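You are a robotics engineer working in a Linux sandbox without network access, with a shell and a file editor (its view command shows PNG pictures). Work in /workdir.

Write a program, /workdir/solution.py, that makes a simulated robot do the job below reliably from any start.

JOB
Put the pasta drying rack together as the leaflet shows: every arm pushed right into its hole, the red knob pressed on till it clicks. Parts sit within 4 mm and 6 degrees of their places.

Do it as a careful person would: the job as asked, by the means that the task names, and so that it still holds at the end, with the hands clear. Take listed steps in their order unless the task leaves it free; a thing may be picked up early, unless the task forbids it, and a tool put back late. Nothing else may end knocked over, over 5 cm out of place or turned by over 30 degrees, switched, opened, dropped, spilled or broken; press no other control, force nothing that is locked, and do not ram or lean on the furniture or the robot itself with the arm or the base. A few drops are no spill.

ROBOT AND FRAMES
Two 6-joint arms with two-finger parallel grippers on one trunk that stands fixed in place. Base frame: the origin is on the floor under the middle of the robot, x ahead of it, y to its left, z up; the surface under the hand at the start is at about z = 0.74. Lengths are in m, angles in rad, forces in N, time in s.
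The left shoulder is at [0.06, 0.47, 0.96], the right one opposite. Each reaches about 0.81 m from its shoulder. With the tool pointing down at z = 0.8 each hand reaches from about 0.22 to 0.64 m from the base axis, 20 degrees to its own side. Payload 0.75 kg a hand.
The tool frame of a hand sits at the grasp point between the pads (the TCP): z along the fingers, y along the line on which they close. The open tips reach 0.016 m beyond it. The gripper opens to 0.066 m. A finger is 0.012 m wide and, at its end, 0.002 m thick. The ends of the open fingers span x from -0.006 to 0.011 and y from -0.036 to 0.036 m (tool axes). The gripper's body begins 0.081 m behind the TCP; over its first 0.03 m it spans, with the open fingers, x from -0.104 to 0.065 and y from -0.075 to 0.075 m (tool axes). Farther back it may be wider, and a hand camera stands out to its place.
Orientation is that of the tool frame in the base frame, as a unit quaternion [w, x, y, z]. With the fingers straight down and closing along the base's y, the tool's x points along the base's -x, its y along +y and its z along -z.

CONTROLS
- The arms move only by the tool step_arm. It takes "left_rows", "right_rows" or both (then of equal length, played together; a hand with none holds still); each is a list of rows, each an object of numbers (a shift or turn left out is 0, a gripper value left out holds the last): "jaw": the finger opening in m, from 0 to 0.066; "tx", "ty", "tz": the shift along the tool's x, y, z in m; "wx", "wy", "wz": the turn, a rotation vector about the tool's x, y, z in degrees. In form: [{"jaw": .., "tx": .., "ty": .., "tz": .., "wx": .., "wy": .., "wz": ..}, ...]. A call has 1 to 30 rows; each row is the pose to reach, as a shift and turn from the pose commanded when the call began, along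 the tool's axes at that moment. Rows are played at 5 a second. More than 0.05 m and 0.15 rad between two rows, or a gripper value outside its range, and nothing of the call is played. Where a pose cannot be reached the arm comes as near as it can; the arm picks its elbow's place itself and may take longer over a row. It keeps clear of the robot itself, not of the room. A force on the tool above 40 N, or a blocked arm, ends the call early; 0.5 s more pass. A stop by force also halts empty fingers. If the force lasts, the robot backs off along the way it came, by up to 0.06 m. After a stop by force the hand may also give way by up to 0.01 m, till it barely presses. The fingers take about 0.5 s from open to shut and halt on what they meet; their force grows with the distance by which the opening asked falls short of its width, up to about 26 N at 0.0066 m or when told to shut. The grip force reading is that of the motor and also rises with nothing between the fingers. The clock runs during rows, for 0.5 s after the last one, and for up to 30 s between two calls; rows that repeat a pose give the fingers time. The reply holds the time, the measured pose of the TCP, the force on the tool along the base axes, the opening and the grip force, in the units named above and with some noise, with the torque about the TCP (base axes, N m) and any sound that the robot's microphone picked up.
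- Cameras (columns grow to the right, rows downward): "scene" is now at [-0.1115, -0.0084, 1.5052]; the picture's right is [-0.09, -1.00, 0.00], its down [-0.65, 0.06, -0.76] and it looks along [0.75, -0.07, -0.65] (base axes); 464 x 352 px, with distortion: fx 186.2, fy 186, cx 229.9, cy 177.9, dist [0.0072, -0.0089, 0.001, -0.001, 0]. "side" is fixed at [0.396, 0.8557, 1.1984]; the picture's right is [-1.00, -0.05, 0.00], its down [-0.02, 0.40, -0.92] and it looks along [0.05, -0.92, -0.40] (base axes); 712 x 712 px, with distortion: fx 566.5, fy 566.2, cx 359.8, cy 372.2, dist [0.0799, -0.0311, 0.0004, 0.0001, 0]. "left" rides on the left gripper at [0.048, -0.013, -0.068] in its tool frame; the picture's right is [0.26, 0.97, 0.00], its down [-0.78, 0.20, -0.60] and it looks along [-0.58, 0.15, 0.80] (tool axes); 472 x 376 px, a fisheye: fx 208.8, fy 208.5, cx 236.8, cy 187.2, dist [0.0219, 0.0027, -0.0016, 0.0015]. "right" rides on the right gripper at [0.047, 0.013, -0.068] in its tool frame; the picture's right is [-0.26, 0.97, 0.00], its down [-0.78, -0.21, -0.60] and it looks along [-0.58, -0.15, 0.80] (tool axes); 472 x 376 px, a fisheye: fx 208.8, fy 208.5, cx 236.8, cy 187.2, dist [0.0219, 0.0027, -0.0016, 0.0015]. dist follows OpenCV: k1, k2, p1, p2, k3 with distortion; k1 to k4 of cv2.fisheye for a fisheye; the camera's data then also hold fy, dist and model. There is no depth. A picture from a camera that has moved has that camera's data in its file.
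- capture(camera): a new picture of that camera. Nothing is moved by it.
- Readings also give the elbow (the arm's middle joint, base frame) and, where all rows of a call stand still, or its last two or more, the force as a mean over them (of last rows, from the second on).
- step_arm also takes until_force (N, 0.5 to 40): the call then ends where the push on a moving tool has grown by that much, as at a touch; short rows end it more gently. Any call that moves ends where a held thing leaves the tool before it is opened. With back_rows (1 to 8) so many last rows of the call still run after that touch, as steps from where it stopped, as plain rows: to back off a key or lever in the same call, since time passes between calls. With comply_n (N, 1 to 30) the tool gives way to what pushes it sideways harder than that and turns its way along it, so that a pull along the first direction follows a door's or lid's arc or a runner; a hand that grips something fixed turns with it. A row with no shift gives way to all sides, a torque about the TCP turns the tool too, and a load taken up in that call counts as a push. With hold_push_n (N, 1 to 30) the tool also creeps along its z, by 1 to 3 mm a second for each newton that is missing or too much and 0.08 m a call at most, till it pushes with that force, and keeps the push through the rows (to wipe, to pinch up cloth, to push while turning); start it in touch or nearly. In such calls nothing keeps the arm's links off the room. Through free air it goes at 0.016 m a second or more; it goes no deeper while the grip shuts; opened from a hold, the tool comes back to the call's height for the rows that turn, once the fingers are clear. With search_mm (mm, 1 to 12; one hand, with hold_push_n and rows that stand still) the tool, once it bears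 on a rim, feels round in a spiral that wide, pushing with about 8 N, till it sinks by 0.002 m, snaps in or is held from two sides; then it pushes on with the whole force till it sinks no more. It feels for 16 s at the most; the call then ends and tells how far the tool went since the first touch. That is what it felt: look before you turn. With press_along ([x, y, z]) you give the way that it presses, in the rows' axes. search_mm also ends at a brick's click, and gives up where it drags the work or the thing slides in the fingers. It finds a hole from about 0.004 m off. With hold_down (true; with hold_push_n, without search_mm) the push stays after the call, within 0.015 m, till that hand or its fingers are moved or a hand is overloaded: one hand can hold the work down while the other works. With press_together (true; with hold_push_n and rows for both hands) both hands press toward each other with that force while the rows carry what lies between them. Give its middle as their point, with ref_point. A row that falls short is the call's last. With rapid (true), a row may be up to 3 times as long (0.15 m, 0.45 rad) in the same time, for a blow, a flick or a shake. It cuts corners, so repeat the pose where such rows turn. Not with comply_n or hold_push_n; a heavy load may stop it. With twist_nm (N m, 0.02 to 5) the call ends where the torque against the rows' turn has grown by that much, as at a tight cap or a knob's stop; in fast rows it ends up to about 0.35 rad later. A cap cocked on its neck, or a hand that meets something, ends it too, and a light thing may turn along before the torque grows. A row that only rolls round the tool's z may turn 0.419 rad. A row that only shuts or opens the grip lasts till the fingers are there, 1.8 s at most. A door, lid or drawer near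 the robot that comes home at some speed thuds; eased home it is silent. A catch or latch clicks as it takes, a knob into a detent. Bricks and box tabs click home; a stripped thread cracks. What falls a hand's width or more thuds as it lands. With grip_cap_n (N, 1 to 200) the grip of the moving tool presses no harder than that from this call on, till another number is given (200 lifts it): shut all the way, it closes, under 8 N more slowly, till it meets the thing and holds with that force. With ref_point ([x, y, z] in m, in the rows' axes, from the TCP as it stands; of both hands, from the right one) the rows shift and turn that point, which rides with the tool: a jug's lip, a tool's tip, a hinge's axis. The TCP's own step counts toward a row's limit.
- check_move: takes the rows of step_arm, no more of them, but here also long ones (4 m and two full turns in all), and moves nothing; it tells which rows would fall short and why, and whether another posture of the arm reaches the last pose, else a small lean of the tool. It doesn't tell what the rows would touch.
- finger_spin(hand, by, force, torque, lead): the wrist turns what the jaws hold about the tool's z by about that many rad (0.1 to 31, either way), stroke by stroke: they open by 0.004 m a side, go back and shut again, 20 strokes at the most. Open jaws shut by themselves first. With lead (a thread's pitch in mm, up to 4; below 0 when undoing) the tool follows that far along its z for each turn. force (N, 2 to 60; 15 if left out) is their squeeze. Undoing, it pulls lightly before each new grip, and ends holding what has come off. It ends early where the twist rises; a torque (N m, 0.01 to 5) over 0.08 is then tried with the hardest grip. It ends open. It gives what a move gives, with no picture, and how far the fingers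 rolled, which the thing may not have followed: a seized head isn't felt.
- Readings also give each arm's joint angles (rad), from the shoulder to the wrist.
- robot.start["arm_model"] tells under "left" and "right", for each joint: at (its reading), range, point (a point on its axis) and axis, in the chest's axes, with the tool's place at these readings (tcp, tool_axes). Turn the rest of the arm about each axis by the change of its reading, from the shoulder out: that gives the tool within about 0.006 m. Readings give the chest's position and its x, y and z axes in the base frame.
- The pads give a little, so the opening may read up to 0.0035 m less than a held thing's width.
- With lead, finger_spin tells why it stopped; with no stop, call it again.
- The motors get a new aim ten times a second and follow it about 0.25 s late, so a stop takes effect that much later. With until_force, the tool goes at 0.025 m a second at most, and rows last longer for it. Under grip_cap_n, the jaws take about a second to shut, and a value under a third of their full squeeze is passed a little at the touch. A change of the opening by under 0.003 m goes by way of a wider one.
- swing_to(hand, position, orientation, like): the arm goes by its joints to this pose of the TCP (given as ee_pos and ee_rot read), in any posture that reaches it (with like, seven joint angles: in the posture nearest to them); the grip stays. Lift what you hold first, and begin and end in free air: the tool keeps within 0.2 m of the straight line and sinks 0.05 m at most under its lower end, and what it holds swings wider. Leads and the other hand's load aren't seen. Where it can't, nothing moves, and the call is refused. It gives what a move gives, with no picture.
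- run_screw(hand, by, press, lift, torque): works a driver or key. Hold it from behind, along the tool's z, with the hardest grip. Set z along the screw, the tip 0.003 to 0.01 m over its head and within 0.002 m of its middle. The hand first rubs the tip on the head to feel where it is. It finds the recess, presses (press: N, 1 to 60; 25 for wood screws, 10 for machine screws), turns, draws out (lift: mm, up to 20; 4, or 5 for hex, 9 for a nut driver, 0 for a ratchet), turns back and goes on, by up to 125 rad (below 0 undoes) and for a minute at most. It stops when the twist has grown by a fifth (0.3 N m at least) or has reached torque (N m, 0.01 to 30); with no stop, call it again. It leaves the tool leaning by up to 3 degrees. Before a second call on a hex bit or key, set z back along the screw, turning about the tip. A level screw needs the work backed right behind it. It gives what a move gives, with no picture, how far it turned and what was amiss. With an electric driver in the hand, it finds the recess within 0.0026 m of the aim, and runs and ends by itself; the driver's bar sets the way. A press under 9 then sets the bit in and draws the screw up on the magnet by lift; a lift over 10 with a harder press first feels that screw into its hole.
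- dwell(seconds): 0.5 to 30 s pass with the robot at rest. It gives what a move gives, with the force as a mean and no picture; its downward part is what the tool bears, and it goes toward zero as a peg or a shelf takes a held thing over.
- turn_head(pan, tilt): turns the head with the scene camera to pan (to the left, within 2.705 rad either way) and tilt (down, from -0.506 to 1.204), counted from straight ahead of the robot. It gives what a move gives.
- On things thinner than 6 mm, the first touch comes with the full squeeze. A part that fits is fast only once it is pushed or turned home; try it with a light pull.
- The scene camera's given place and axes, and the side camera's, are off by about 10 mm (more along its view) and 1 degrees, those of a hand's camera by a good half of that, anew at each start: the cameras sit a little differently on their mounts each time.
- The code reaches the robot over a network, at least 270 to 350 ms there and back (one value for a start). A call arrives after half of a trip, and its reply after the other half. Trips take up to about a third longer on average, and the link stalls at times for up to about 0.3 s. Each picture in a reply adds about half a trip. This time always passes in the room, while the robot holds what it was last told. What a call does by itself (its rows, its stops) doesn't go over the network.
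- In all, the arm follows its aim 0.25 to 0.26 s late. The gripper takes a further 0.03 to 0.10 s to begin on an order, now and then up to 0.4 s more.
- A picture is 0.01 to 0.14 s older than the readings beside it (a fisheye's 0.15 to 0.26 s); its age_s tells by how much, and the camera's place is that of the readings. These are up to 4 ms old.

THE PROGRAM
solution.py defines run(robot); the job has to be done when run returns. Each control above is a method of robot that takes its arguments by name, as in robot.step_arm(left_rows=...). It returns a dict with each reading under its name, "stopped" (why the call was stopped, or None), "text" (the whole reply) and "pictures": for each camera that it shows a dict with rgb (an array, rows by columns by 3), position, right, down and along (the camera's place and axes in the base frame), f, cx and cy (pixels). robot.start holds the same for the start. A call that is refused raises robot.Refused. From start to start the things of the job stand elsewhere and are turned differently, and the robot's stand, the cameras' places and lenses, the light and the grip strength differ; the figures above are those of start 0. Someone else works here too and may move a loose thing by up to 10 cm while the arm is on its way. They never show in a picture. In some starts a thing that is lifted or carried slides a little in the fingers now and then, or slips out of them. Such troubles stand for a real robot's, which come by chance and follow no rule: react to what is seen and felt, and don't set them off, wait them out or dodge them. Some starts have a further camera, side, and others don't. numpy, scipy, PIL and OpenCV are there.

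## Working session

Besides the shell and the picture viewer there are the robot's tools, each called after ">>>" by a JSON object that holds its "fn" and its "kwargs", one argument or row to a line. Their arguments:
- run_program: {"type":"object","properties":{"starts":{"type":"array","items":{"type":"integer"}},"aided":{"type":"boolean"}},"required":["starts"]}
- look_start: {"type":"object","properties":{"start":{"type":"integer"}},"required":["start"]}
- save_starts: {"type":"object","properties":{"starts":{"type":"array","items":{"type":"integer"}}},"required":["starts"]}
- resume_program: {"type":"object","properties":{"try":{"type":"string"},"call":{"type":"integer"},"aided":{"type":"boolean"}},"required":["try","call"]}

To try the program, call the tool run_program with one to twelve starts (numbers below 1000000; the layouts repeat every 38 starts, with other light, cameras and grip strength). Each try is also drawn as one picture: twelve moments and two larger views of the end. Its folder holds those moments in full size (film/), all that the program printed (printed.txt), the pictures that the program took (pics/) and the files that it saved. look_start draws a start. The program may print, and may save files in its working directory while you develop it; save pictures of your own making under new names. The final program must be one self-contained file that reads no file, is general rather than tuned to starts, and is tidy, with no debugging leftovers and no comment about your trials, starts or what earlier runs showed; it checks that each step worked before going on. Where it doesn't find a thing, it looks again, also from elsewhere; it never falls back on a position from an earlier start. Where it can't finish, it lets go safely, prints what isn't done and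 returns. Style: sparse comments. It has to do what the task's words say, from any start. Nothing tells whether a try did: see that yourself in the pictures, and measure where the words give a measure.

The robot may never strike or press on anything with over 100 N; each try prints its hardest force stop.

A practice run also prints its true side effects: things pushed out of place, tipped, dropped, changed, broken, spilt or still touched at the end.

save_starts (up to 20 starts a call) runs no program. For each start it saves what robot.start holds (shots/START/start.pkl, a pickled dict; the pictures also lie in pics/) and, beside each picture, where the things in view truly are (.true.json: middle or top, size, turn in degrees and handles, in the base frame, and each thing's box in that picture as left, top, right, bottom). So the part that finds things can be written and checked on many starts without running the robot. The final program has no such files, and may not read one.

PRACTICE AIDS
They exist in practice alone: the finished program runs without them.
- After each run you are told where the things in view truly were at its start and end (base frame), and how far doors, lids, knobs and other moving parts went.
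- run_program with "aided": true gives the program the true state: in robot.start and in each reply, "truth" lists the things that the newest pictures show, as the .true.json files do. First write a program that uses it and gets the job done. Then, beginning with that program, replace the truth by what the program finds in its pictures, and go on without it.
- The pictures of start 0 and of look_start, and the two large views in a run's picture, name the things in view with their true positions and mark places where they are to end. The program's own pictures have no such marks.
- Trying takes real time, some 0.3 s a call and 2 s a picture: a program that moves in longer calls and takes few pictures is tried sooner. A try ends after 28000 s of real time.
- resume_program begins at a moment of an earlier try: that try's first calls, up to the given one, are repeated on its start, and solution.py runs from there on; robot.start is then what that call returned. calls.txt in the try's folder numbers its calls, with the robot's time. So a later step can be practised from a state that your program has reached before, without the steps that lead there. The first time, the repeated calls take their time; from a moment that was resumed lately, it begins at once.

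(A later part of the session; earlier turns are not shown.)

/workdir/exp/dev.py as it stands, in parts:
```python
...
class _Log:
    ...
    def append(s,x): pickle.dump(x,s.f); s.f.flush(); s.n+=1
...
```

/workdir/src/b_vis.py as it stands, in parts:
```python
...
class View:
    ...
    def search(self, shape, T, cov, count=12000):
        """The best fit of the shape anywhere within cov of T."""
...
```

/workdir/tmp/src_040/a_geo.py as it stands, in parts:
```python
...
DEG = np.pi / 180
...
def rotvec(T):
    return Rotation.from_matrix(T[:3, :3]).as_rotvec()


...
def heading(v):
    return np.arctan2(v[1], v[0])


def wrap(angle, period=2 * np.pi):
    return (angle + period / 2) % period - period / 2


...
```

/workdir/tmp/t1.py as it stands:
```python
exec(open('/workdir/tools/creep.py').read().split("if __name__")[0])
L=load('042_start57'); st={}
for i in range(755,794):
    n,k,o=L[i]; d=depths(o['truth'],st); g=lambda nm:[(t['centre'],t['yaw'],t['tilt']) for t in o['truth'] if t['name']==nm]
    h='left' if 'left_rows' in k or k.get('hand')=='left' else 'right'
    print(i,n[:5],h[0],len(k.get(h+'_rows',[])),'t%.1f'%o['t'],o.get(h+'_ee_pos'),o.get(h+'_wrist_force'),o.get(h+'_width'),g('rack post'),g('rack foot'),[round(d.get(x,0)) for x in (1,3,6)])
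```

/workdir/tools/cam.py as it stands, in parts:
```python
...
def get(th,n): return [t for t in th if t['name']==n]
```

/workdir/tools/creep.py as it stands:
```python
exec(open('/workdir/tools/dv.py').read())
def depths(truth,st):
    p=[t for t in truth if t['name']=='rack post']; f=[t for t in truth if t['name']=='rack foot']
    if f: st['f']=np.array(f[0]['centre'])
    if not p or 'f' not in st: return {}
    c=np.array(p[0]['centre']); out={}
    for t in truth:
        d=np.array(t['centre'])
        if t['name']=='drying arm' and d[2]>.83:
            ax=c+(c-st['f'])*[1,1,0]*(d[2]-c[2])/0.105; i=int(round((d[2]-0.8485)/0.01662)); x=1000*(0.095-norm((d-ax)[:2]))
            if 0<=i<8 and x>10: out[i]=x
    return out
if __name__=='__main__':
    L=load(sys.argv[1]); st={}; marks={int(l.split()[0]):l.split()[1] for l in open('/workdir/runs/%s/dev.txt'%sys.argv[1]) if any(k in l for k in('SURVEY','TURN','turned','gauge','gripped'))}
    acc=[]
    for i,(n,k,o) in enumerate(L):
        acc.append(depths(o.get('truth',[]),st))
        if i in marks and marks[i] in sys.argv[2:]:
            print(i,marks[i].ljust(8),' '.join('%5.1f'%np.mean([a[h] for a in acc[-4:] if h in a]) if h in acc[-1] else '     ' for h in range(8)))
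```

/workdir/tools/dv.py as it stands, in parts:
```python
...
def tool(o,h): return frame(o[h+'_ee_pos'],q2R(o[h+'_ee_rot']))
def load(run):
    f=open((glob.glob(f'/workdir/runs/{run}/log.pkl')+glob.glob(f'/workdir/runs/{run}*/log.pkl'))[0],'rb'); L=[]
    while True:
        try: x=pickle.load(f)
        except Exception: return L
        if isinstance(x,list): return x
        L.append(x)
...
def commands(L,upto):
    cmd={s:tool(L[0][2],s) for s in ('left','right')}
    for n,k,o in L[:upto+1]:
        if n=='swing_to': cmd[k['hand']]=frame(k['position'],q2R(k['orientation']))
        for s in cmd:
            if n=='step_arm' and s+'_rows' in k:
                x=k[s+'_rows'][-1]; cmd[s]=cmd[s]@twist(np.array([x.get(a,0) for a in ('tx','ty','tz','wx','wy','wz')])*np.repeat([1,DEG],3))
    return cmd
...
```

```bash
cd /workdir && sed -i "s/    n,k,o=L\[i\]; d=/    n,k,o=L[i]\n    if 't' not in o: continue\n    d=/; s/range(755,794)/range(762,792)/" tmp/t1.py && python tmp/t1.py | sed 's/[][()]//g' | cut -c1-190;  sed -n 322,333p runs/042_start57/dev.txt | cut -c1-170
```

```text
762 step_ r 2 t1120.8 0.4659, -0.0254, 0.9783 0.0, 0.7, 4.7 0.0657 0.463, -0.022, 0.867, 143.0, 0 0.463, -0.022, 0.753, 143.0, 0 28, 29, 29
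763 step_ r 1 t1121.9 0.4667, -0.0232, 0.9793 -3.6, -6.6, -4.8 0.0657 0.463, -0.022, 0.867, 143.0, 0 0.463, -0.022, 0.753, 143.0, 0 28, 29, 29
764 step_ r 2 t1123.3 0.4661, -0.0223, 0.9801 -1.6, -3.9, -3.9 0.0468 0.463, -0.022, 0.867, 143.0, 0 0.463, -0.022, 0.753, 143.0, 0 28, 29, 29
765 step_ r 2 t1124.7 0.4655, -0.0221, 0.9806 5.2, 9.8, 0.6 0.0387 0.463, -0.021, 0.868, 143.0, 0 0.463, -0.022, 0.753, 143.0, 0 29, 29, 29
766 step_ r 30 t1131.7 0.4632, -0.0126, 0.9809 8.9, 10.3, -2.8 0.0369 0.457, -0.017, 0.868, 177.0, 1 0.457, -0.016, 0.753, 176.0, 0 28, 29, 28
767 step_ r 28 t1138.2 0.4563, -0.001, 0.9814 -14.1, -11.7, 0.4 0.0335 0.457, -0.018, 0.868, -153.0, 0 0.456, -0.019, 0.753, -153.0, 0 28, 25, 27
768 step_ r 1 t1139.2 0.4561, -0.001, 0.9813 12.6, 9.3, 2.6 0.0335 0.457, -0.018, 0.868, -153.0, 0 0.456, -0.019, 0.753, -153.0, 0 28, 25, 27
769 step_ r 2 t1140.6 0.4566, -0.0016, 0.9809 4.2, 3.0, -1.0 0.0465 0.456, -0.019, 0.867, -153.0, 0 0.456, -0.019, 0.753, -153.0, 0 28, 26, 27
770 step_ r 2 t1142.0 0.4563, -0.0021, 0.978 15.1, 12.0, 0.2 0.0654 0.456, -0.019, 0.867, -153.0, 0 0.456, -0.019, 0.753, -153.0, 0 28, 26, 27
771 step_ r 5 t1143.9 0.4571, -0.0335, 1.0175 14.3, 11.6, 1.2 0.0654 0.456, -0.019, 0.867, -153.0, 0 0.456, -0.019, 0.753, -153.0, 0 28, 26, 27
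773 swing r 0 t1146.8 0.4407, -0.252, 1.1158 11.1, 5.2, 5.3 0.0654 0.456, -0.019, 0.867, -153.0, 0 0.456, -0.019, 0.753, -153.0, 0 28, 26, 27
774 swing r 0 t1148.5 0.3286, -0.4387, 1.1276 3.7, 1.4, 5.3 0.0654 0.456, -0.019, 0.867, -153.0, 0 0.456, -0.019, 0.753, -153.0, 0 28, 26, 27
775 swing r 0 t1150.1 0.4336, -0.2731, 1.1214 -5.7, -4.5, -4.8 0.0654 0.456, -0.019, 0.867, -153.0, 0 0.456, -0.019, 0.753, -153.0, 0 28, 26, 27
776 swing r 0 t1151.7 0.4225, -0.0352, 1.0438 -6.3, -9.3, -2.0 0.0654 0.456, -0.019, 0.867, -153.0, 0 0.456, -0.019, 0.753, -153.0, 0 28, 26, 27
778 step_ r 5 t1154.8 0.4426, -0.0302, 1.0056 -7.3, -9.3, -1.3 0.0654 0.456, -0.019, 0.867, -153.0, 0 0.456, -0.019, 0.753, -153.0, 0 28, 26, 27
780 step_ r 2 t1156.9 0.4525, -0.024, 0.9914 -7.9, -10.6, -1.3 0.0654 0.456, -0.019, 0.867, -153.0, 0 0.456, -0.019, 0.753, -153.0, 0 28, 26, 27
782 step_ r 2 t1158.9 0.4603, -0.0186, 0.9793 -7.3, -11.0, 1.0 0.0654 0.456, -0.019, 0.867, -153.0, 0 0.456, -0.019, 0.753, -153.0, 0 28, 26, 27
783 step_ r 2 t1160.1 0.4611, -0.0174, 0.9795 -7.1, -12.3, -1.1 0.0465 0.456, -0.019, 0.867, -153.0, 0 0.456, -0.019, 0.753, -153.0, 0 28, 26, 27
784 step_ r 2 t1161.5 0.4614, -0.0173, 0.9797 -5.6, -10.5, -0.1 0.0381 0.456, -0.018, 0.868, -153.0, 0 0.456, -0.019, 0.753, -153.0, 0 28, 26, 26
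785 step_ r 29 t1168.1 0.4609, -0.0089, 0.9799 -11.0, -9.1, -1.2 0.0347 0.453, -0.021, 0.868, -146.0, 0 0.453, -0.02, 0.753, -148.0, 0 27, 25, 26
786 step_ r 1 t1169.2 0.4608, -0.0085, 0.9798 2.7, 3.5, 0.5 0.0347 0.453, -0.021, 0.868, -147.0, 0 0.453, -0.02, 0.753, -148.0, 0 27, 26, 27
787 step_ r 2 t1170.6 0.461, -0.0083, 0.9803 9.5, 8.4, 1.4 0.0465 0.453, -0.02, 0.867, -147.0, 0 0.453, -0.02, 0.753, -148.0, 0 28, 25, 26
788 step_ r 2 t1172.0 0.4606, -0.008, 0.9802 7.4, 8.0, 0.7 0.0657 0.453, -0.02, 0.867, -147.0, 0 0.453, -0.02, 0.753, -148.0, 0 28, 25, 26
789 step_ r 6 t1174.0 0.445, -0.0366, 1.0192 9.9, 11.2, -1.0 0.0657 0.453, -0.02, 0.867, -147.0, 0 0.453, -0.02, 0.753, -148.0, 0 28, 25, 26
791 swing r 0 t1176.8 0.4346, -0.2569, 1.1091 8.5, 5.2, 1.8 0.0657 0.453, -0.02, 0.867, -147.0, 0 0.453, -0.02, 0.753, -148.0, 0 28, 25, 26
 753 SURVEY t=1107 real=1220 foot [ 0.46  -0.028] [([0.463, -0.022, 0.753], 143.0, 0)] {'arm': 1, 'knob': 1, 'post': 0} {0: 29.0, 1: 28.1, 2: 28.9, 3: 28.6, 4: 28.2, 5: 2
 753 TURN 96 144 [([0.463, -0.022, 0.867], 143.0, 0)]
 759    see post 0.64 0 [-0.2  0.5  0.6 -0.2  0.2  0.4]
 765   gripped right post 0.0387 [-0.4  0.   0.5 -0.1 -0.2  0. ]
 765   place [0.46 0.  ] [ 0.46  -0.028]
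 772   turned [ 0.4583 -0.0173] -150 [([0.456, -0.019, 0.867], -153.0, 0)] [([0.456, -0.019, 0.753], -153.0, 0)]
 774 TURN 30 -150 [([0.456, -0.019, 0.867], -153.0, 0)]
 779    see post 0.60 0 [ 2.6  0.2  0.3 -0.1 -0.4  1.1]
 784   gripped right post 0.0381 [ 0.2 -0.   0.1  0.2 -0.   0.1]
 784   place [0.46 0.  ] [ 0.46  -0.028]
 790   turned [ 0.4558 -0.0187] -148 [([0.453, -0.02, 0.867], -147.0, 0)] [([0.453, -0.02, 0.753], -148.0, 0)]
 792   place [0.46 0.  ] [ 0.46  -0.028]
```

```bash
cd /workdir && cat > tools/turns.py <<'E'
import glob,re,sys
for d in sorted(glob.glob('/workdir/runs/%s*'%sys.argv[1])):
    out=[]
    for l in open(d+'/dev.txt'):
        m=re.search(r'STEP set_dowel \((\d)',l)
        if m: out.append('|')
        m=re.search(r'TURN (-?\d+) (-?\d+) \[\(\[(.*?), (.*?), .*?\], (.*?),',l)
        if m: a=float(m.group(1)); y0=float(m.group(5))
        m=re.search(r'gripped (\w)\w+ post (\S+)',l)
        if m: h=m.group(1)
        m=re.search(r'turned \[.*?\] (-?\d+) \[\(\[(.*?), (.*?), .*?\], (.*?),',l)
        if m: out.append('%s%.0f:%.0f'%(h,a,(float(m.group(4))-y0+180)%360-180)+(' (%.0f,%.0f)'%(1000*float(m.group(2)),1000*float(m.group(3))) if len(sys.argv)>2 else ''))
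    print(d[-2:],' '.join(out))
E
python tools/turns.py 042 | cut -c1-600; python tools/turns.py 042_start55 p; python tools/turns.py 040 | cut -c1-200
```

```text
50 | r-20:-12 | | r80:79 | l28:30
51 | r35:38 | l28:31 | l62:54 | r36:36 | l73:77 | | r86:86 |
52 | r-18:-18 | l61:65 | l20:23 | l63:67 | | l92:80 | r27:29 | l76:80
53 | l33:9 l24:7 | l41:43 | l66:24 r44:47 | l23:24 | l69:72 | | r87:85 |
54 | | r71:59 | r32:33 | l73:78 | | r88:66 | r35:36 | r79:59
55 | l7:10 l-1:-5 l3:6 l-4:-5 l2:6 l-3:-6 l1:5 l-3:-5 l3:6 l-4:-7 l4:8 l-5:-3 l-2:-4 l3:6 l-4:-4 l0:3 l-4:-6 l3:6 l-4:-6 l2:7 l-4:-7 l3:6 l-3:-6 l2:6 l-3:-7 l3:7 l-3:-6 l3:6 l-3:-4 l0:4 | l66:70 | l21:26 | l60:64 | l19:21 | l70:73 | | l89:71
56 | l-25:-28 | l28:30 | l62:60 | l30:33 | l69:73 | | l85:84 |
57 | l45:37 l90:88 l-84:-53 r-32:-30 l90:86 r-88:-41 l-47:-48 | r51:38 r90:92 r-81:-33 l-47:-34 | l18:22 | l58:62 | | l94:90 | | r96:64 r30:6
58 | | r67:53 | r41:42 | r63:67 | | r94:94 | | r92:84
59 | l-54:-58 | l70:74 | l19:25 | r59:62 | l17:20 | r75:78 | | r87:85
60 | r-25:-17 | | r80:79 | l27:28 | l65:69 | | r92:92 |
61 | r-39:-3 r-41:-9 r-32:-28 r90:82 r-82:-33 r-48:-49 | r41:30 r90:4 r90:14 r90:20 r-30:-1 r-29:-21 | r51:27 r24:4 r20:1 r18:0 r19:0 r19:2 | r47:2 r43:5 r39:0 r39:1 r38:0 r37:1 r38:0 r36:8 r30:-1 r29:1 r29:3 r27:0 r26:13 r90:4 r90:18 | r51:1 r51:1 r49:-1 r49:3 r46:3 r43:0 r43:1 r43:1 r43:0 r43:0 r42:0 r41:1 r41:1 r40:0 r40:0 r41:0 r40:12 r29:-1 r30:2 r28:0 r26:4 r22:1 r20:3 r19:0 r18:0 | r44:6 r39:1 r37:5 r32:16 r41:2 r172:74 r99:5 r95:1 r94:3 r91:72 | r40:2 r37:8 r30:2 r28:1 r26:6 l21:0 l20:3 l18:8 | r-126:-50 r-74:-47 l-29:-3
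55 | l7:10 (469,31) l-1:-5 (469,32) l3:6 (467,31) l-4:-5 (469,32) l2:6 (467,32) l-3:-6 (468,33) l1:5 (466,32) l-3:-5 (468,33) l3:6 (465,32) l-4:-7 (466,31) l4:8 (463,31) l-5:-3 (463,31) l-2:-4 (465,33) l3:6 (462,32) l-4:-4 (463,32) l0:3 (462,32) l-4:-6 (462,32) l3:6 (460,31) l-4:-6 (461,32) l2:7 (459,32) l-4:-7 (460,32) l3:6 (458,31) l-3:-6 (460,32) l2:6 (459,32) l-3:-7 (459,33) l3:7 (458,31) l-3:-6 (459,33) l3:6 (458,31) l-3:-4 (458,32) l0:4 (457,32) | l66:70 (452,14) | l21:26 (448,16) | l60:64 (458,12) | l19:21 (458,8) | l70:73 (449,21) | | l89:71 (449,9)
38 | l-25:-27 | r57:54 | l37:35 | l58:60 | l30:33 | r64:44 | l45:40 | r76:72
39 | r-20:-3 | | r72:38 r35:3 r31:9 | r44:7 r37:17 r21:6 | r91:41 r49:14 r31:5 r26:3 r23:4 | r38:18 r22:3 | r94:13
40 | l20:15 | r40:26 | l74:44 l33:35 | l23:23 | l66:68 | l25:28 | l67:43 | l40:39
41 | | l58:61 | l21:25 | l63:67 | l23:26 | l68:70 |
42 | | | l78:48 l31:7 r25:6 | r42:40 | l69:71 | l22:3 | l89:16 l75:78 |
43 | r39:42 | l64:68 | | r85:87 | l18:21 | r75:79 | | r86:85
44 | | l51:56 | r29:31 | l59:62 | l31:34 | l63:66 | | l89:66
45 | | l28:30 | l56:16 l42:43 | l25:26 | l69:71 | | l89:13 l75:78 |
46 | | l59:62 | l23:25 | l66:69 | | l90:88 | l-134:-95 l-35:-35 |
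47 | l38:36 | l68:73 | | l85:69 | l39:36 | l72:72 | | l92:70
48 | l-44:-47 | l57:60 | l26:29 | r62:63 | l26:29 | r63:51 | r33:35 | r74:77
49 | l49:48 | l63:67 | l22:10
```

```bash
cd /workdir && cat > tools/turns2.py <<'E'
exec(open('/workdir/tools/dv.py').read())
import re
for r in sys.argv[1:]:
    L=load(r); k=0
    for l in open('/workdir/runs/%s/dev.txt'%r):
        m=re.search(r'(\d+)\s+gripped (\w+) post',l)
        if not m: continue
        k+=1
        if k==1 or k>16: continue
        i=int(m.group(1)); h=m.group(2); j=i+1
        while len(L[j+1][1].get(h+'_rows',[]))>2: j+=1
        g=lambda o,nm:[t for t in o['truth'] if t['name']==nm][0]
        a,b=L[i][2],L[j][2]; A,B=tool(a,h),tool(b,h); C=commands(L,j)[h]; C0=commands(L,i)[h]
        pa,pb=g(a,'rack post'),g(b,'rack post')
        print(r[-2:],i,h[0],'hand %4.0f cmd %4.0f post %4.0f'%(rotvec(B@inv(A))[2]/DEG,rotvec(C@inv(A))[2]/DEG,wrap((pb['yaw']-pa['yaw'])*DEG)/DEG),'az %4.0f pitch %2.0f'%(heading(A[:3,2])/DEG,-np.arcsin(A[2,2])/DEG),
          'z %.1f %.1f cmd-z %.1f %.1f'%(A[2,3]*1000-970,B[2,3]*1000-970,1000*(C0[2,3]-A[2,3]),1000*(C[2,3]-B[2,3])),'postz',pa['centre'][2],pb['centre'][2],'tilt',pa['tilt'],pb['tilt'],'w %.1f %.1f F %.0f'%(a[h+'_width']*1000,b[h+'_width']*1000,a[h+'_grasp_force']),'Fz %.0f %.0f'%(a[h+'_wrist_force'][2],b[h+'_wrist_force'][2]))
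E
python tools/turns2.py 042_start61 040_start42 040_start45 042_start56
```

```text
61 110 r hand  -42 cmd  -43 post   -3 az    4 pitch 52 z -3.9 -1.0 cmd-z 6.0 4.4 postz 0.868 0.868 tilt 0 3 w 38.9 34.0 F 21 Fz -0 1
61 128 r hand  -44 cmd  -45 post   -9 az   -0 pitch 52 z -3.5 -0.5 cmd-z 7.4 5.7 postz 0.868 0.868 tilt 0 3 w 38.9 34.4 F 21 Fz -1 -0
61 145 r hand  -36 cmd  -38 post  -29 az  133 pitch 44 z 14.4 10.4 cmd-z 3.1 13.4 postz 0.868 0.868 tilt 1 0 w 39.2 39.2 F 21 Fz 6 -0
61 163 r hand   97 cmd   98 post   83 az  -23 pitch 52 z -4.2 5.1 cmd-z 4.3 6.6 postz 0.868 0.868 tilt 0 0 w 39.2 38.9 F 21 Fz 5 -0
61 180 r hand  -90 cmd  -91 post  -33 az   99 pitch 46 z 10.5 -3.0 cmd-z 5.5 6.0 postz 0.868 0.868 tilt 0 2 w 38.9 33.7 F 21 Fz 3 0
61 199 r hand  -53 cmd  -54 post  -50 az  125 pitch 45 z 12.3 2.1 cmd-z 4.6 15.6 postz 0.868 0.868 tilt 0 0 w 39.2 39.2 F 20 Fz 1 -2
61 287 r hand   46 cmd   46 post   31 az  -24 pitch 53 z -3.7 -4.4 cmd-z 15.7 15.5 postz 0.868 0.868 tilt 0 0 w 39.2 38.5 F 21 Fz 0 -1
61 307 r hand   98 cmd   98 post    4 az  -24 pitch 53 z -4.2 7.1 cmd-z 3.7 5.2 postz 0.868 0.868 tilt 0 3 w 39.2 30.3 F 21 Fz 4 1
61 326 r hand   99 cmd   99 post   14 az   12 pitch 53 z -4.5 13.1 cmd-z 8.7 4.8 postz 0.868 0.868 tilt 0 3 w 39.2 30.3 F 22 Fz 1 2
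61 345 r hand   99 cmd   99 post   19 az   12 pitch 53 z -4.9 13.2 cmd-z 8.8 4.1 postz 0.868 0.868 tilt 0 2 w 39.2 31.1 F 21 Fz -1 2
61 364 r hand  -35 cmd  -36 post   -1 az   34 pitch 53 z -3.9 -3.4 cmd-z 9.4 7.6 postz 0.868 0.868 tilt 0 1 w 38.9 34.8 F 21 Fz 0 0
61 384 r hand  -33 cmd  -34 post  -22 az   33 pitch 53 z -3.7 -3.8 cmd-z 18.7 8.2 postz 0.868 0.868 tilt 0 0 w 39.2 38.9 F 21 Fz -1 1
61 468 r hand   57 cmd   58 post   27 az   62 pitch 51 z -0.1 12.3 cmd-z 7.8 6.4 postz 0.868 0.868 tilt 0 0 w 38.9 35.2 F 21 Fz 2 -0
61 486 r hand   30 cmd   31 post    4 az   24 pitch 53 z -3.2 0.1 cmd-z 8.2 8.6 postz 0.868 0.868 tilt 0 0 w 38.9 37.7 F 21 Fz 1 0
61 504 r hand   27 cmd   27 post    1 az   29 pitch 53 z -4.1 -0.7 cmd-z 8.9 8.9 postz 0.868 0.868 tilt 0 0 w 38.9 37.4 F 21 Fz 1 -2
42 212 l hand   84 cmd   85 post   49 az  -85 pitch 51 z -2.6 3.4 cmd-z 9.9 8.0 postz 0.868 0.868 tilt 1 2 w 38.6 34.7 F 27 Fz 2 0
42 232 l hand   37 cmd   38 post    6 az  -66 pitch 52 z -2.4 1.5 cmd-z 9.2 8.1 postz 0.868 0.868 tilt 0 2 w 38.0 35.3 F 27 Fz 1 -2
42 251 r hand   29 cmd   30 post    6 az   34 pitch 51 z 2.1 5.9 cmd-z 10.9 10.4 postz 0.868 0.868 tilt 0 2 w 38.9 35.0 F 27 Fz 2 -2
42 329 r hand   45 cmd   46 post   41 az   26 pitch 51 z 2.7 7.9 cmd-z 20.8 10.6 postz 0.868 0.868 tilt 0 0 w 38.9 38.9 F 27 Fz 1 -0
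42 406 l hand   74 cmd   75 post   71 az  -89 pitch 52 z -4.5 -0.7 cmd-z 5.3 7.5 postz 0.868 0.868 tilt 0 0 w 38.9 38.9 F 26 Fz 5 -1
42 485 l hand   27 cmd   27 post    4 az  -63 pitch 53 z -3.1 -1.1 cmd-z 8.6 9.1 postz 0.867 0.868 tilt 0 2 w 38.9 35.3 F 27 Fz 3 -0
42 557 l hand   95 cmd   96 post   17 az  -92 pitch 53 z -1.3 5.9 cmd-z 9.6 6.3 postz 0.868 0.868 tilt 0 2 w 38.9 30.0 F 27 Fz 1 0
42 576 l hand   80 cmd   81 post   77 az  -92 pitch 53 z -2.4 1.6 cmd-z 9.0 6.9 postz 0.868 0.868 tilt 1 0 w 38.6 38.6 F 27 Fz -1 -1
45 167 l hand   31 cmd   32 post   30 az  -63 pitch 50 z 1.8 4.3 cmd-z 15.5 8.0 postz 0.868 0.868 tilt 0 0 w 39.2 39.2 F 20 Fz -1 -0
45 242 l hand   60 cmd   61 post   17 az  -78 pitch 50 z 1.6 6.4 cmd-z 9.5 9.0 postz 0.868 0.868 tilt 0 1 w 39.2 33.9 F 20 Fz 1 -1
45 262 l hand   45 cmd   46 post   44 az  -76 pitch 50 z 2.5 7.1 cmd-z 20.2 8.5 postz 0.868 0.868 tilt 0 0 w 38.1 38.1 F 20 Fz 0 0
45 336 l hand   28 cmd   29 post   28 az  -65 pitch 49 z 1.9 5.4 cmd-z 10.5 10.0 postz 0.868 0.869 tilt 0 0 w 39.2 39.2 F 20 Fz 1 -1
45 414 l hand   71 cmd   73 post   72 az  -81 pitch 50 z 1.4 6.4 cmd-z 9.4 8.9 postz 0.868 0.868 tilt 0 0 w 38.8 38.8 F 20 Fz 1 -2
45 544 l hand   92 cmd   93 post   13 az  -87 pitch 51 z 1.2 8.1 cmd-z 7.2 4.7 postz 0.868 0.868 tilt 0 2 w 38.8 30.4 F 20 Fz 0 2
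45 563 l hand   78 cmd   79 post   78 az  -93 pitch 52 z 0.5 6.0 cmd-z 9.6 9.1 postz 0.868 0.868 tilt 1 0 w 38.5 38.5 F 20 Fz 2 -2
56 110 l hand  -30 cmd  -31 post  -29 az  -24 pitch 51 z -0.1 -1.2 cmd-z 10.2 9.3 postz 0.868 0.868 tilt 0 0 w 38.9 38.9 F 33 Fz 1 0
56 198 l hand   32 cmd   34 post   31 az  -70 pitch 52 z -0.1 1.9 cmd-z 8.4 8.5 postz 0.868 0.868 tilt 0 0 w 38.9 38.9 F 33 Fz 2 -1
56 272 l hand   67 cmd   68 post   60 az  -85 pitch 51 z -1.9 0.9 cmd-z 9.7 9.2 postz 0.868 0.868 tilt 0 0 w 39.2 38.1 F 33 Fz 0 -1
56 349 l hand   34 cmd   36 post   34 az  -73 pitch 52 z -2.5 -0.7 cmd-z 10.1 9.5 postz 0.868 0.868 tilt 0 0 w 38.9 38.9 F 33 Fz -0 -1
56 422 l hand   74 cmd   75 post   73 az  -85 pitch 51 z -1.6 2.3 cmd-z 20.8 7.6 postz 0.868 0.868 tilt 0 0 w 39.2 39.2 F 33 Fz 0 1
56 542 l hand   90 cmd   92 post   85 az  -90 pitch 52 z -2.7 2.2 cmd-z 10.7 9.3 postz 0.868 0.868 tilt 0 0 w 39.2 38.9 F 32 Fz 1 -3
```

```bash
cd /workdir && awk '/STEP set_dowel \(7/,/STEP set_knob/' runs/042_start54/dev.txt | grep -v creep | sed 's/{0.*7: / 7:/' | tr -s ' ' | cut -c1-150 | head -48
```

```text
 571 STEP set_dowel (7,)
 577 SURVEY t=864 real=999 foot [0.472 0. ] [([0.465, -0.006, 0.753], -108.0, 0)] {'arm': 1, 'knob': 1, 'post': 0} {0: 28.6, 1: 29.3, 2: 28.3, 3: 29.7
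 577 TURN 79 161 [([0.465, -0.006, 0.867], 162.0, 0)]
 583 see post 0.71 0 [-0.5 0.1 -0.1 -0. 0.2 -0.1]
 588 gripped right post 0.0386 [-0.2 -0. 0.6 0.2 0. 0.1]
 588 place [0.46 0. ] [0.472 0. ]
 595 turned [ 0.4652 -0.0159] -139 [([0.464, -0.014, 0.867], -139.0, 0)] [([0.464, -0.014, 0.753], -50.0, 0)]
 597 place [0.46 0. ] [0.472 0. ]
 601 see arm 0.96 0 [-0.9 11.5 -3.6 -1.5 0.2 0.8]
 604 see arm 0.91 0 [ 1.4 -0.1 -0. -0. 0.4 -0. ]
 609 gripped left arm 0.0092 [ 0.3 0. -0.3 0. 0.1 -0.2]
 611 see held arm 0.69 1 [-2.1 -0.6 -0.8 -0.4 -1.2 -0. ]
 618 see held arm 0.88 0 [-1.4 0.1 -0.6 -0.2 0.2 -0. ]
 619 see arm 0.81 0 [-1.2 2.5 5.7 -0.3 0.5 -0. ]
 619 cmp 0.66 0.81 [ -1.6 0.5 -29.1 -0.1 1.2 0. ] sd [ 3.5 11.4 1.3 1.8 0.6] read [ -0.9 -2.3 -34.7 0.2 0.8]
 619 cmp 0.63 0.88 [ 0.9 1.8 -27.9 1.8 1.9 0. ] sd [2.8 0.5 2.7 0.4 1.6] read [ -0.9 -2.3 -34.7 0.2 0.8]
 622 cmp 0.66 0.88 [ -2. -1.2 -13.5 -2. 0.3 0. ] sd [ 3.1 10.5 0.6 1.3 0.5] read [ 0.1 0.9 -14.8 -0.3 -0.1]
 622 cmp 0.64 0.89 [ 1.5 -0.8 -12.9 -1.2 0. 0. ] sd [2.6 0.5 2.5 0.4 1.3] read [ 0.1 0.9 -14.8 -0.3 -0.1]
 629 progress [-0.3 5.9] [0.2 0.7] 32N 7:0.1} [2]
 633 cmp 0.63 0.89 [ -1.8 1. -13.5 -2. 0. 0. ] sd [ 3.1 10.7 0.6 1.3 0.5] read [ -0.9 2.2 -14. -0.2 0. ]
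 633 cmp 0.64 0.92 [ 1.1 1.2 -13.3 -1. -0.6 0. ] sd [2.6 0.5 2.4 0.4 1.3] read [ -0.9 2.2 -14. -0.2 0. ]
 640 progress [1. 6.3] [0.1 0.7] 32N 7:0.9} [2]
 644 cmp 0.63 0.89 [ -0.9 0.8 -12.7 -0.9 -0.1 0. ] sd [ 3.1 10.7 0.6 1.2 0.5] read [ 0.2 0.7 -13.1 0.2 -0.1]
 644 cmp 0.63 0.90 [ 2.2 1.1 -12.3 0.1 -0.5 0. ] sd [2.5 0.5 2.4 0.4 1.3] read [ 0.2 0.7 -13.1 0.2 -0.1]
 651 progress [0.4 6.7] [0.2 0.3] 32N 7:0.9} [2]
 655 cmp 0.63 0.90 [ -1.5 -2. -12.6 -1. 0. 0. ] sd [ 2.9 10.4 0.6 1.2 0.5] read [ -0. -1.2 -13.1 -0. 0. ]
 655 cmp 0.63 0.85 [ 1.9 -1.6 -12.3 -0.1 0.1 0. ] sd [2.6 0.5 2.5 0.4 1.4] read [ -0. -1.2 -13.1 -0. 0. ]
 666 progress [3.7 3.1] [-1.9 0.3] 32N 7:4.5} [1]
 668 progress [3.8 7.9] [-1.7 0.8] 32N 7:3.7} [2]
 672 cmp 0.64 0.87 [ 0.1 -0.4 -13.4 -1.3 0.2 0. ] sd [ 3.1 10.6 0.6 1.2 0.5] read [ 1.1 0.5 -13.6 -0. 0.2]
 672 cmp 0.62 0.91 [ 3.3 -0.1 -12.8 -0.5 0.1 0. ] sd [2.5 0.5 2.3 0.4 1.3] read [ 1.1 0.5 -13.6 -0. 0.2]
 680 progress [-1.3 8.5] [3.6 1.7] 32N 7:-1.2} [2]
 684 cmp 0.63 0.88 [ 0.4 -0.2 -12.1 -0.3 0.4 0. ] sd [ 3. 10.6 0.6 1.2 0.5] read [ 0.4 -0.1 -12. 0.2 -0.2]
 684 cmp 0.66 0.92 [ 3.3 0.8 -11.8 0.3 0.4 0. ] sd [2.5 0.5 2.3 0.4 1.3] read [ 0.4 -0.1 -12. 0.2 -0.2]
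 693 progress [-0.5 8.5] [ 1.1 -1.5] 32N 7:0.1} [2]
 695 TROUBLE Trouble("the arm wouldn't go in") [('set_dowel', 1610), ('insert_dowel', 1568), ('enter', 1118)]
 703 SURVEY t=1045 real=1217 foot [ 0.46 -0.012] [([0.464, -0.014, 0.753], -50.0, 0)] {'arm': 0, 'knob': 1, 'post': 0} 7:-378.8}
 703 place [0.46 0. ] [ 0.46 -0.012]
 709 see held arm 0.88 0 [ 0.5 0. 0.3 0.1 -0.9 -0. ]
 710 see arm 0.78 0 [ 1. 3.9 6.1 0.1 -0.4 0. ]
 710 cmp 0.63 0.78 [ 1. 3. -29.3 0.6 -0.7 0. ] sd [ 2.9 10.7 1.8 1.7 0.6] read [ 0.8 -0.9 -35.2 0.4 -0.4]
 710 cmp 0.61 0.88 [ 1.1 0.2 -28.6 2.3 0.1 0. ] sd [2.8 0.6 2.7 0.5 1.5] read [ 0.8 -0.9 -35.2 0.4 -0.4]
 713 cmp 0.62 0.89 [ 2.4 0.6 -13.1 -0.7 0.3 0. ] sd [2.7 9.7 0.7 1.2 0.5] read [ 1.8 0.3 -12.9 0.2 -0.2]
 713 cmp 0.61 0.97 [ 2.9 -0.1 -13.5 -0.3 -0.3 0. ] sd [2.5 0.5 2.3 0.4 1.2] read [ 1.8 0.3 -12.9 0.2 -0.2]
 724 progress [4.3 4.2] [-0.9 -0.2] 32N 7:2.9} [1]
 726 progress [10.6 2.9] [-0.2 0.7] 32N 7:9.8} [1]
 729 progress [29.6 7. ] [-1.5 1.2] 3N 7:29.0} [2]
 731 see hole 0.60 0 [-0.5 0.3 0.2 -0.7 0.3 0. ]
```

```bash
cd /workdir; ls; wc -l src/*.py exp/*.py; cat build.sh; cat src/a_geo.py
```

```text
__pycache__
build.sh
exp
pics
runs
shots
solution.py
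src
start0
tmp
tools
    98 src/a_geo.py
   215 src/b_vis.py
   146 src/c_shapes.py
    81 src/c_tones.py
   153 src/d_arm.py
   250 src/e_rig.py
   198 src/f_joint.py
   522 src/g_job.py
     2 src/z_run.py
   114 exp/base.py
    90 exp/dev.py
    24 exp/e1.py
    35 exp/e10.py
    34 exp/e11.py
    42 exp/e12.py
    13 exp/e13.py
    17 exp/e14.py
    29 exp/e15.py
    35 exp/e16.py
    20 exp/e17.py
    17 exp/e18.py
    24 exp/e19.py
    27 exp/e2.py
    15 exp/e20.py
    37 exp/e21.py
     8 exp/e22.py
    16 exp/e3.py
    12 exp/e4.py
    14 exp/e5.py
    13 exp/e6.py
    27 exp/e7.py
    24 exp/e8.py
    19 exp/e9.py
     0 exp/full.py
    11 exp/g1.py
    38 exp/jam.py
     3 exp/short.py
  2423 total
#!/bin/sh
# usage: build.sh [experiment]
if [ -n "$1" ]; then cat src/[a-y]_*.py exp/dev.py exp/$1.py > solution.py; else cat src/*.py > solution.py; fi
python -m py_compile solution.py
"""Puts the pasta drying rack together: post into foot, eight arms from the bottom up, knob on top."""
import copy
import itertools
from contextlib import suppress
from dataclasses import dataclass
from functools import partial

import cv2
import numpy as np
from numpy.linalg import inv, norm
from scipy.optimize import least_squares
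from scipy.sparse.csgraph import dijkstra
from scipy.spatial.transform import Rotation

X, Y, Z = np.eye(3)
DEG = np.pi / 180


# ---------------------------------------------------------------- poses

def unit(v):
    v = np.asarray(v, float)
    return v / (norm(v, axis=-1, keepdims=True) + 1e-12)


def rot(v):
    return Rotation.from_rotvec(v).as_matrix()


def rotvec(T):
    return Rotation.from_matrix(T[:3, :3]).as_rotvec()


def frame(p=(0, 0, 0), R=np.eye(3)):
    T = np.eye(4)
    T[:3, :3], T[:3, 3] = R, p
    return T


def turn(v):
    return frame(R=rot(v))


def apply(T, P):
    return np.asarray(P) @ T[:3, :3].T + T[:3, 3]


def twist(x):
    return frame(x[:3], rot(x[3:]))


def gap(A, B):
    """The shift and turn, in A's axes, that take A to B."""
    D = inv(A) @ B
    return np.r_[D[:3, 3], rotvec(D)]


def blend(A, B, share):
    return A @ twist(gap(A, B) * share)


def between(a, b):
    """The smallest rotation that takes direction a to b."""
    axis = np.cross(a, b)
    return rot(unit(axis) * np.arctan2(norm(axis), np.dot(a, b)))


def respun(T, like):
    """T, spun about its own z so that it lies as near as it can to like."""
    return frame(T[:3, 3], between(like[:3, 2], T[:3, 2]) @ like[:3, :3])


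def adjoint(T):
    A = np.kron(np.eye(2), T[:3, :3])
    A[:3, 3:] = np.cross(T[:3, 3], T[:3, :3].T).T
    return A


def fuse(estimates):
    """The mean of poses that come with their covariances."""
    first = estimates[0][0]
    pull = sum(inv(cov) @ gap(first, T) for T, cov in estimates)
    return first @ twist(np.linalg.solve(sum(inv(cov) for _, cov in estimates), pull))


def heading(v):
    return np.arctan2(v[1], v[0])


def wrap(angle, period=2 * np.pi):
    return (angle + period / 2) % period - period / 2


def aim(azimuth, pitch, roll=0.0):
    """Tool axes: fingers toward azimuth, pitch below level; at roll 0 the camera is underneath."""
    return rot(Z * azimuth) @ rot(Y * (np.pi / 2 + pitch)) @ rot(Z * roll)
```

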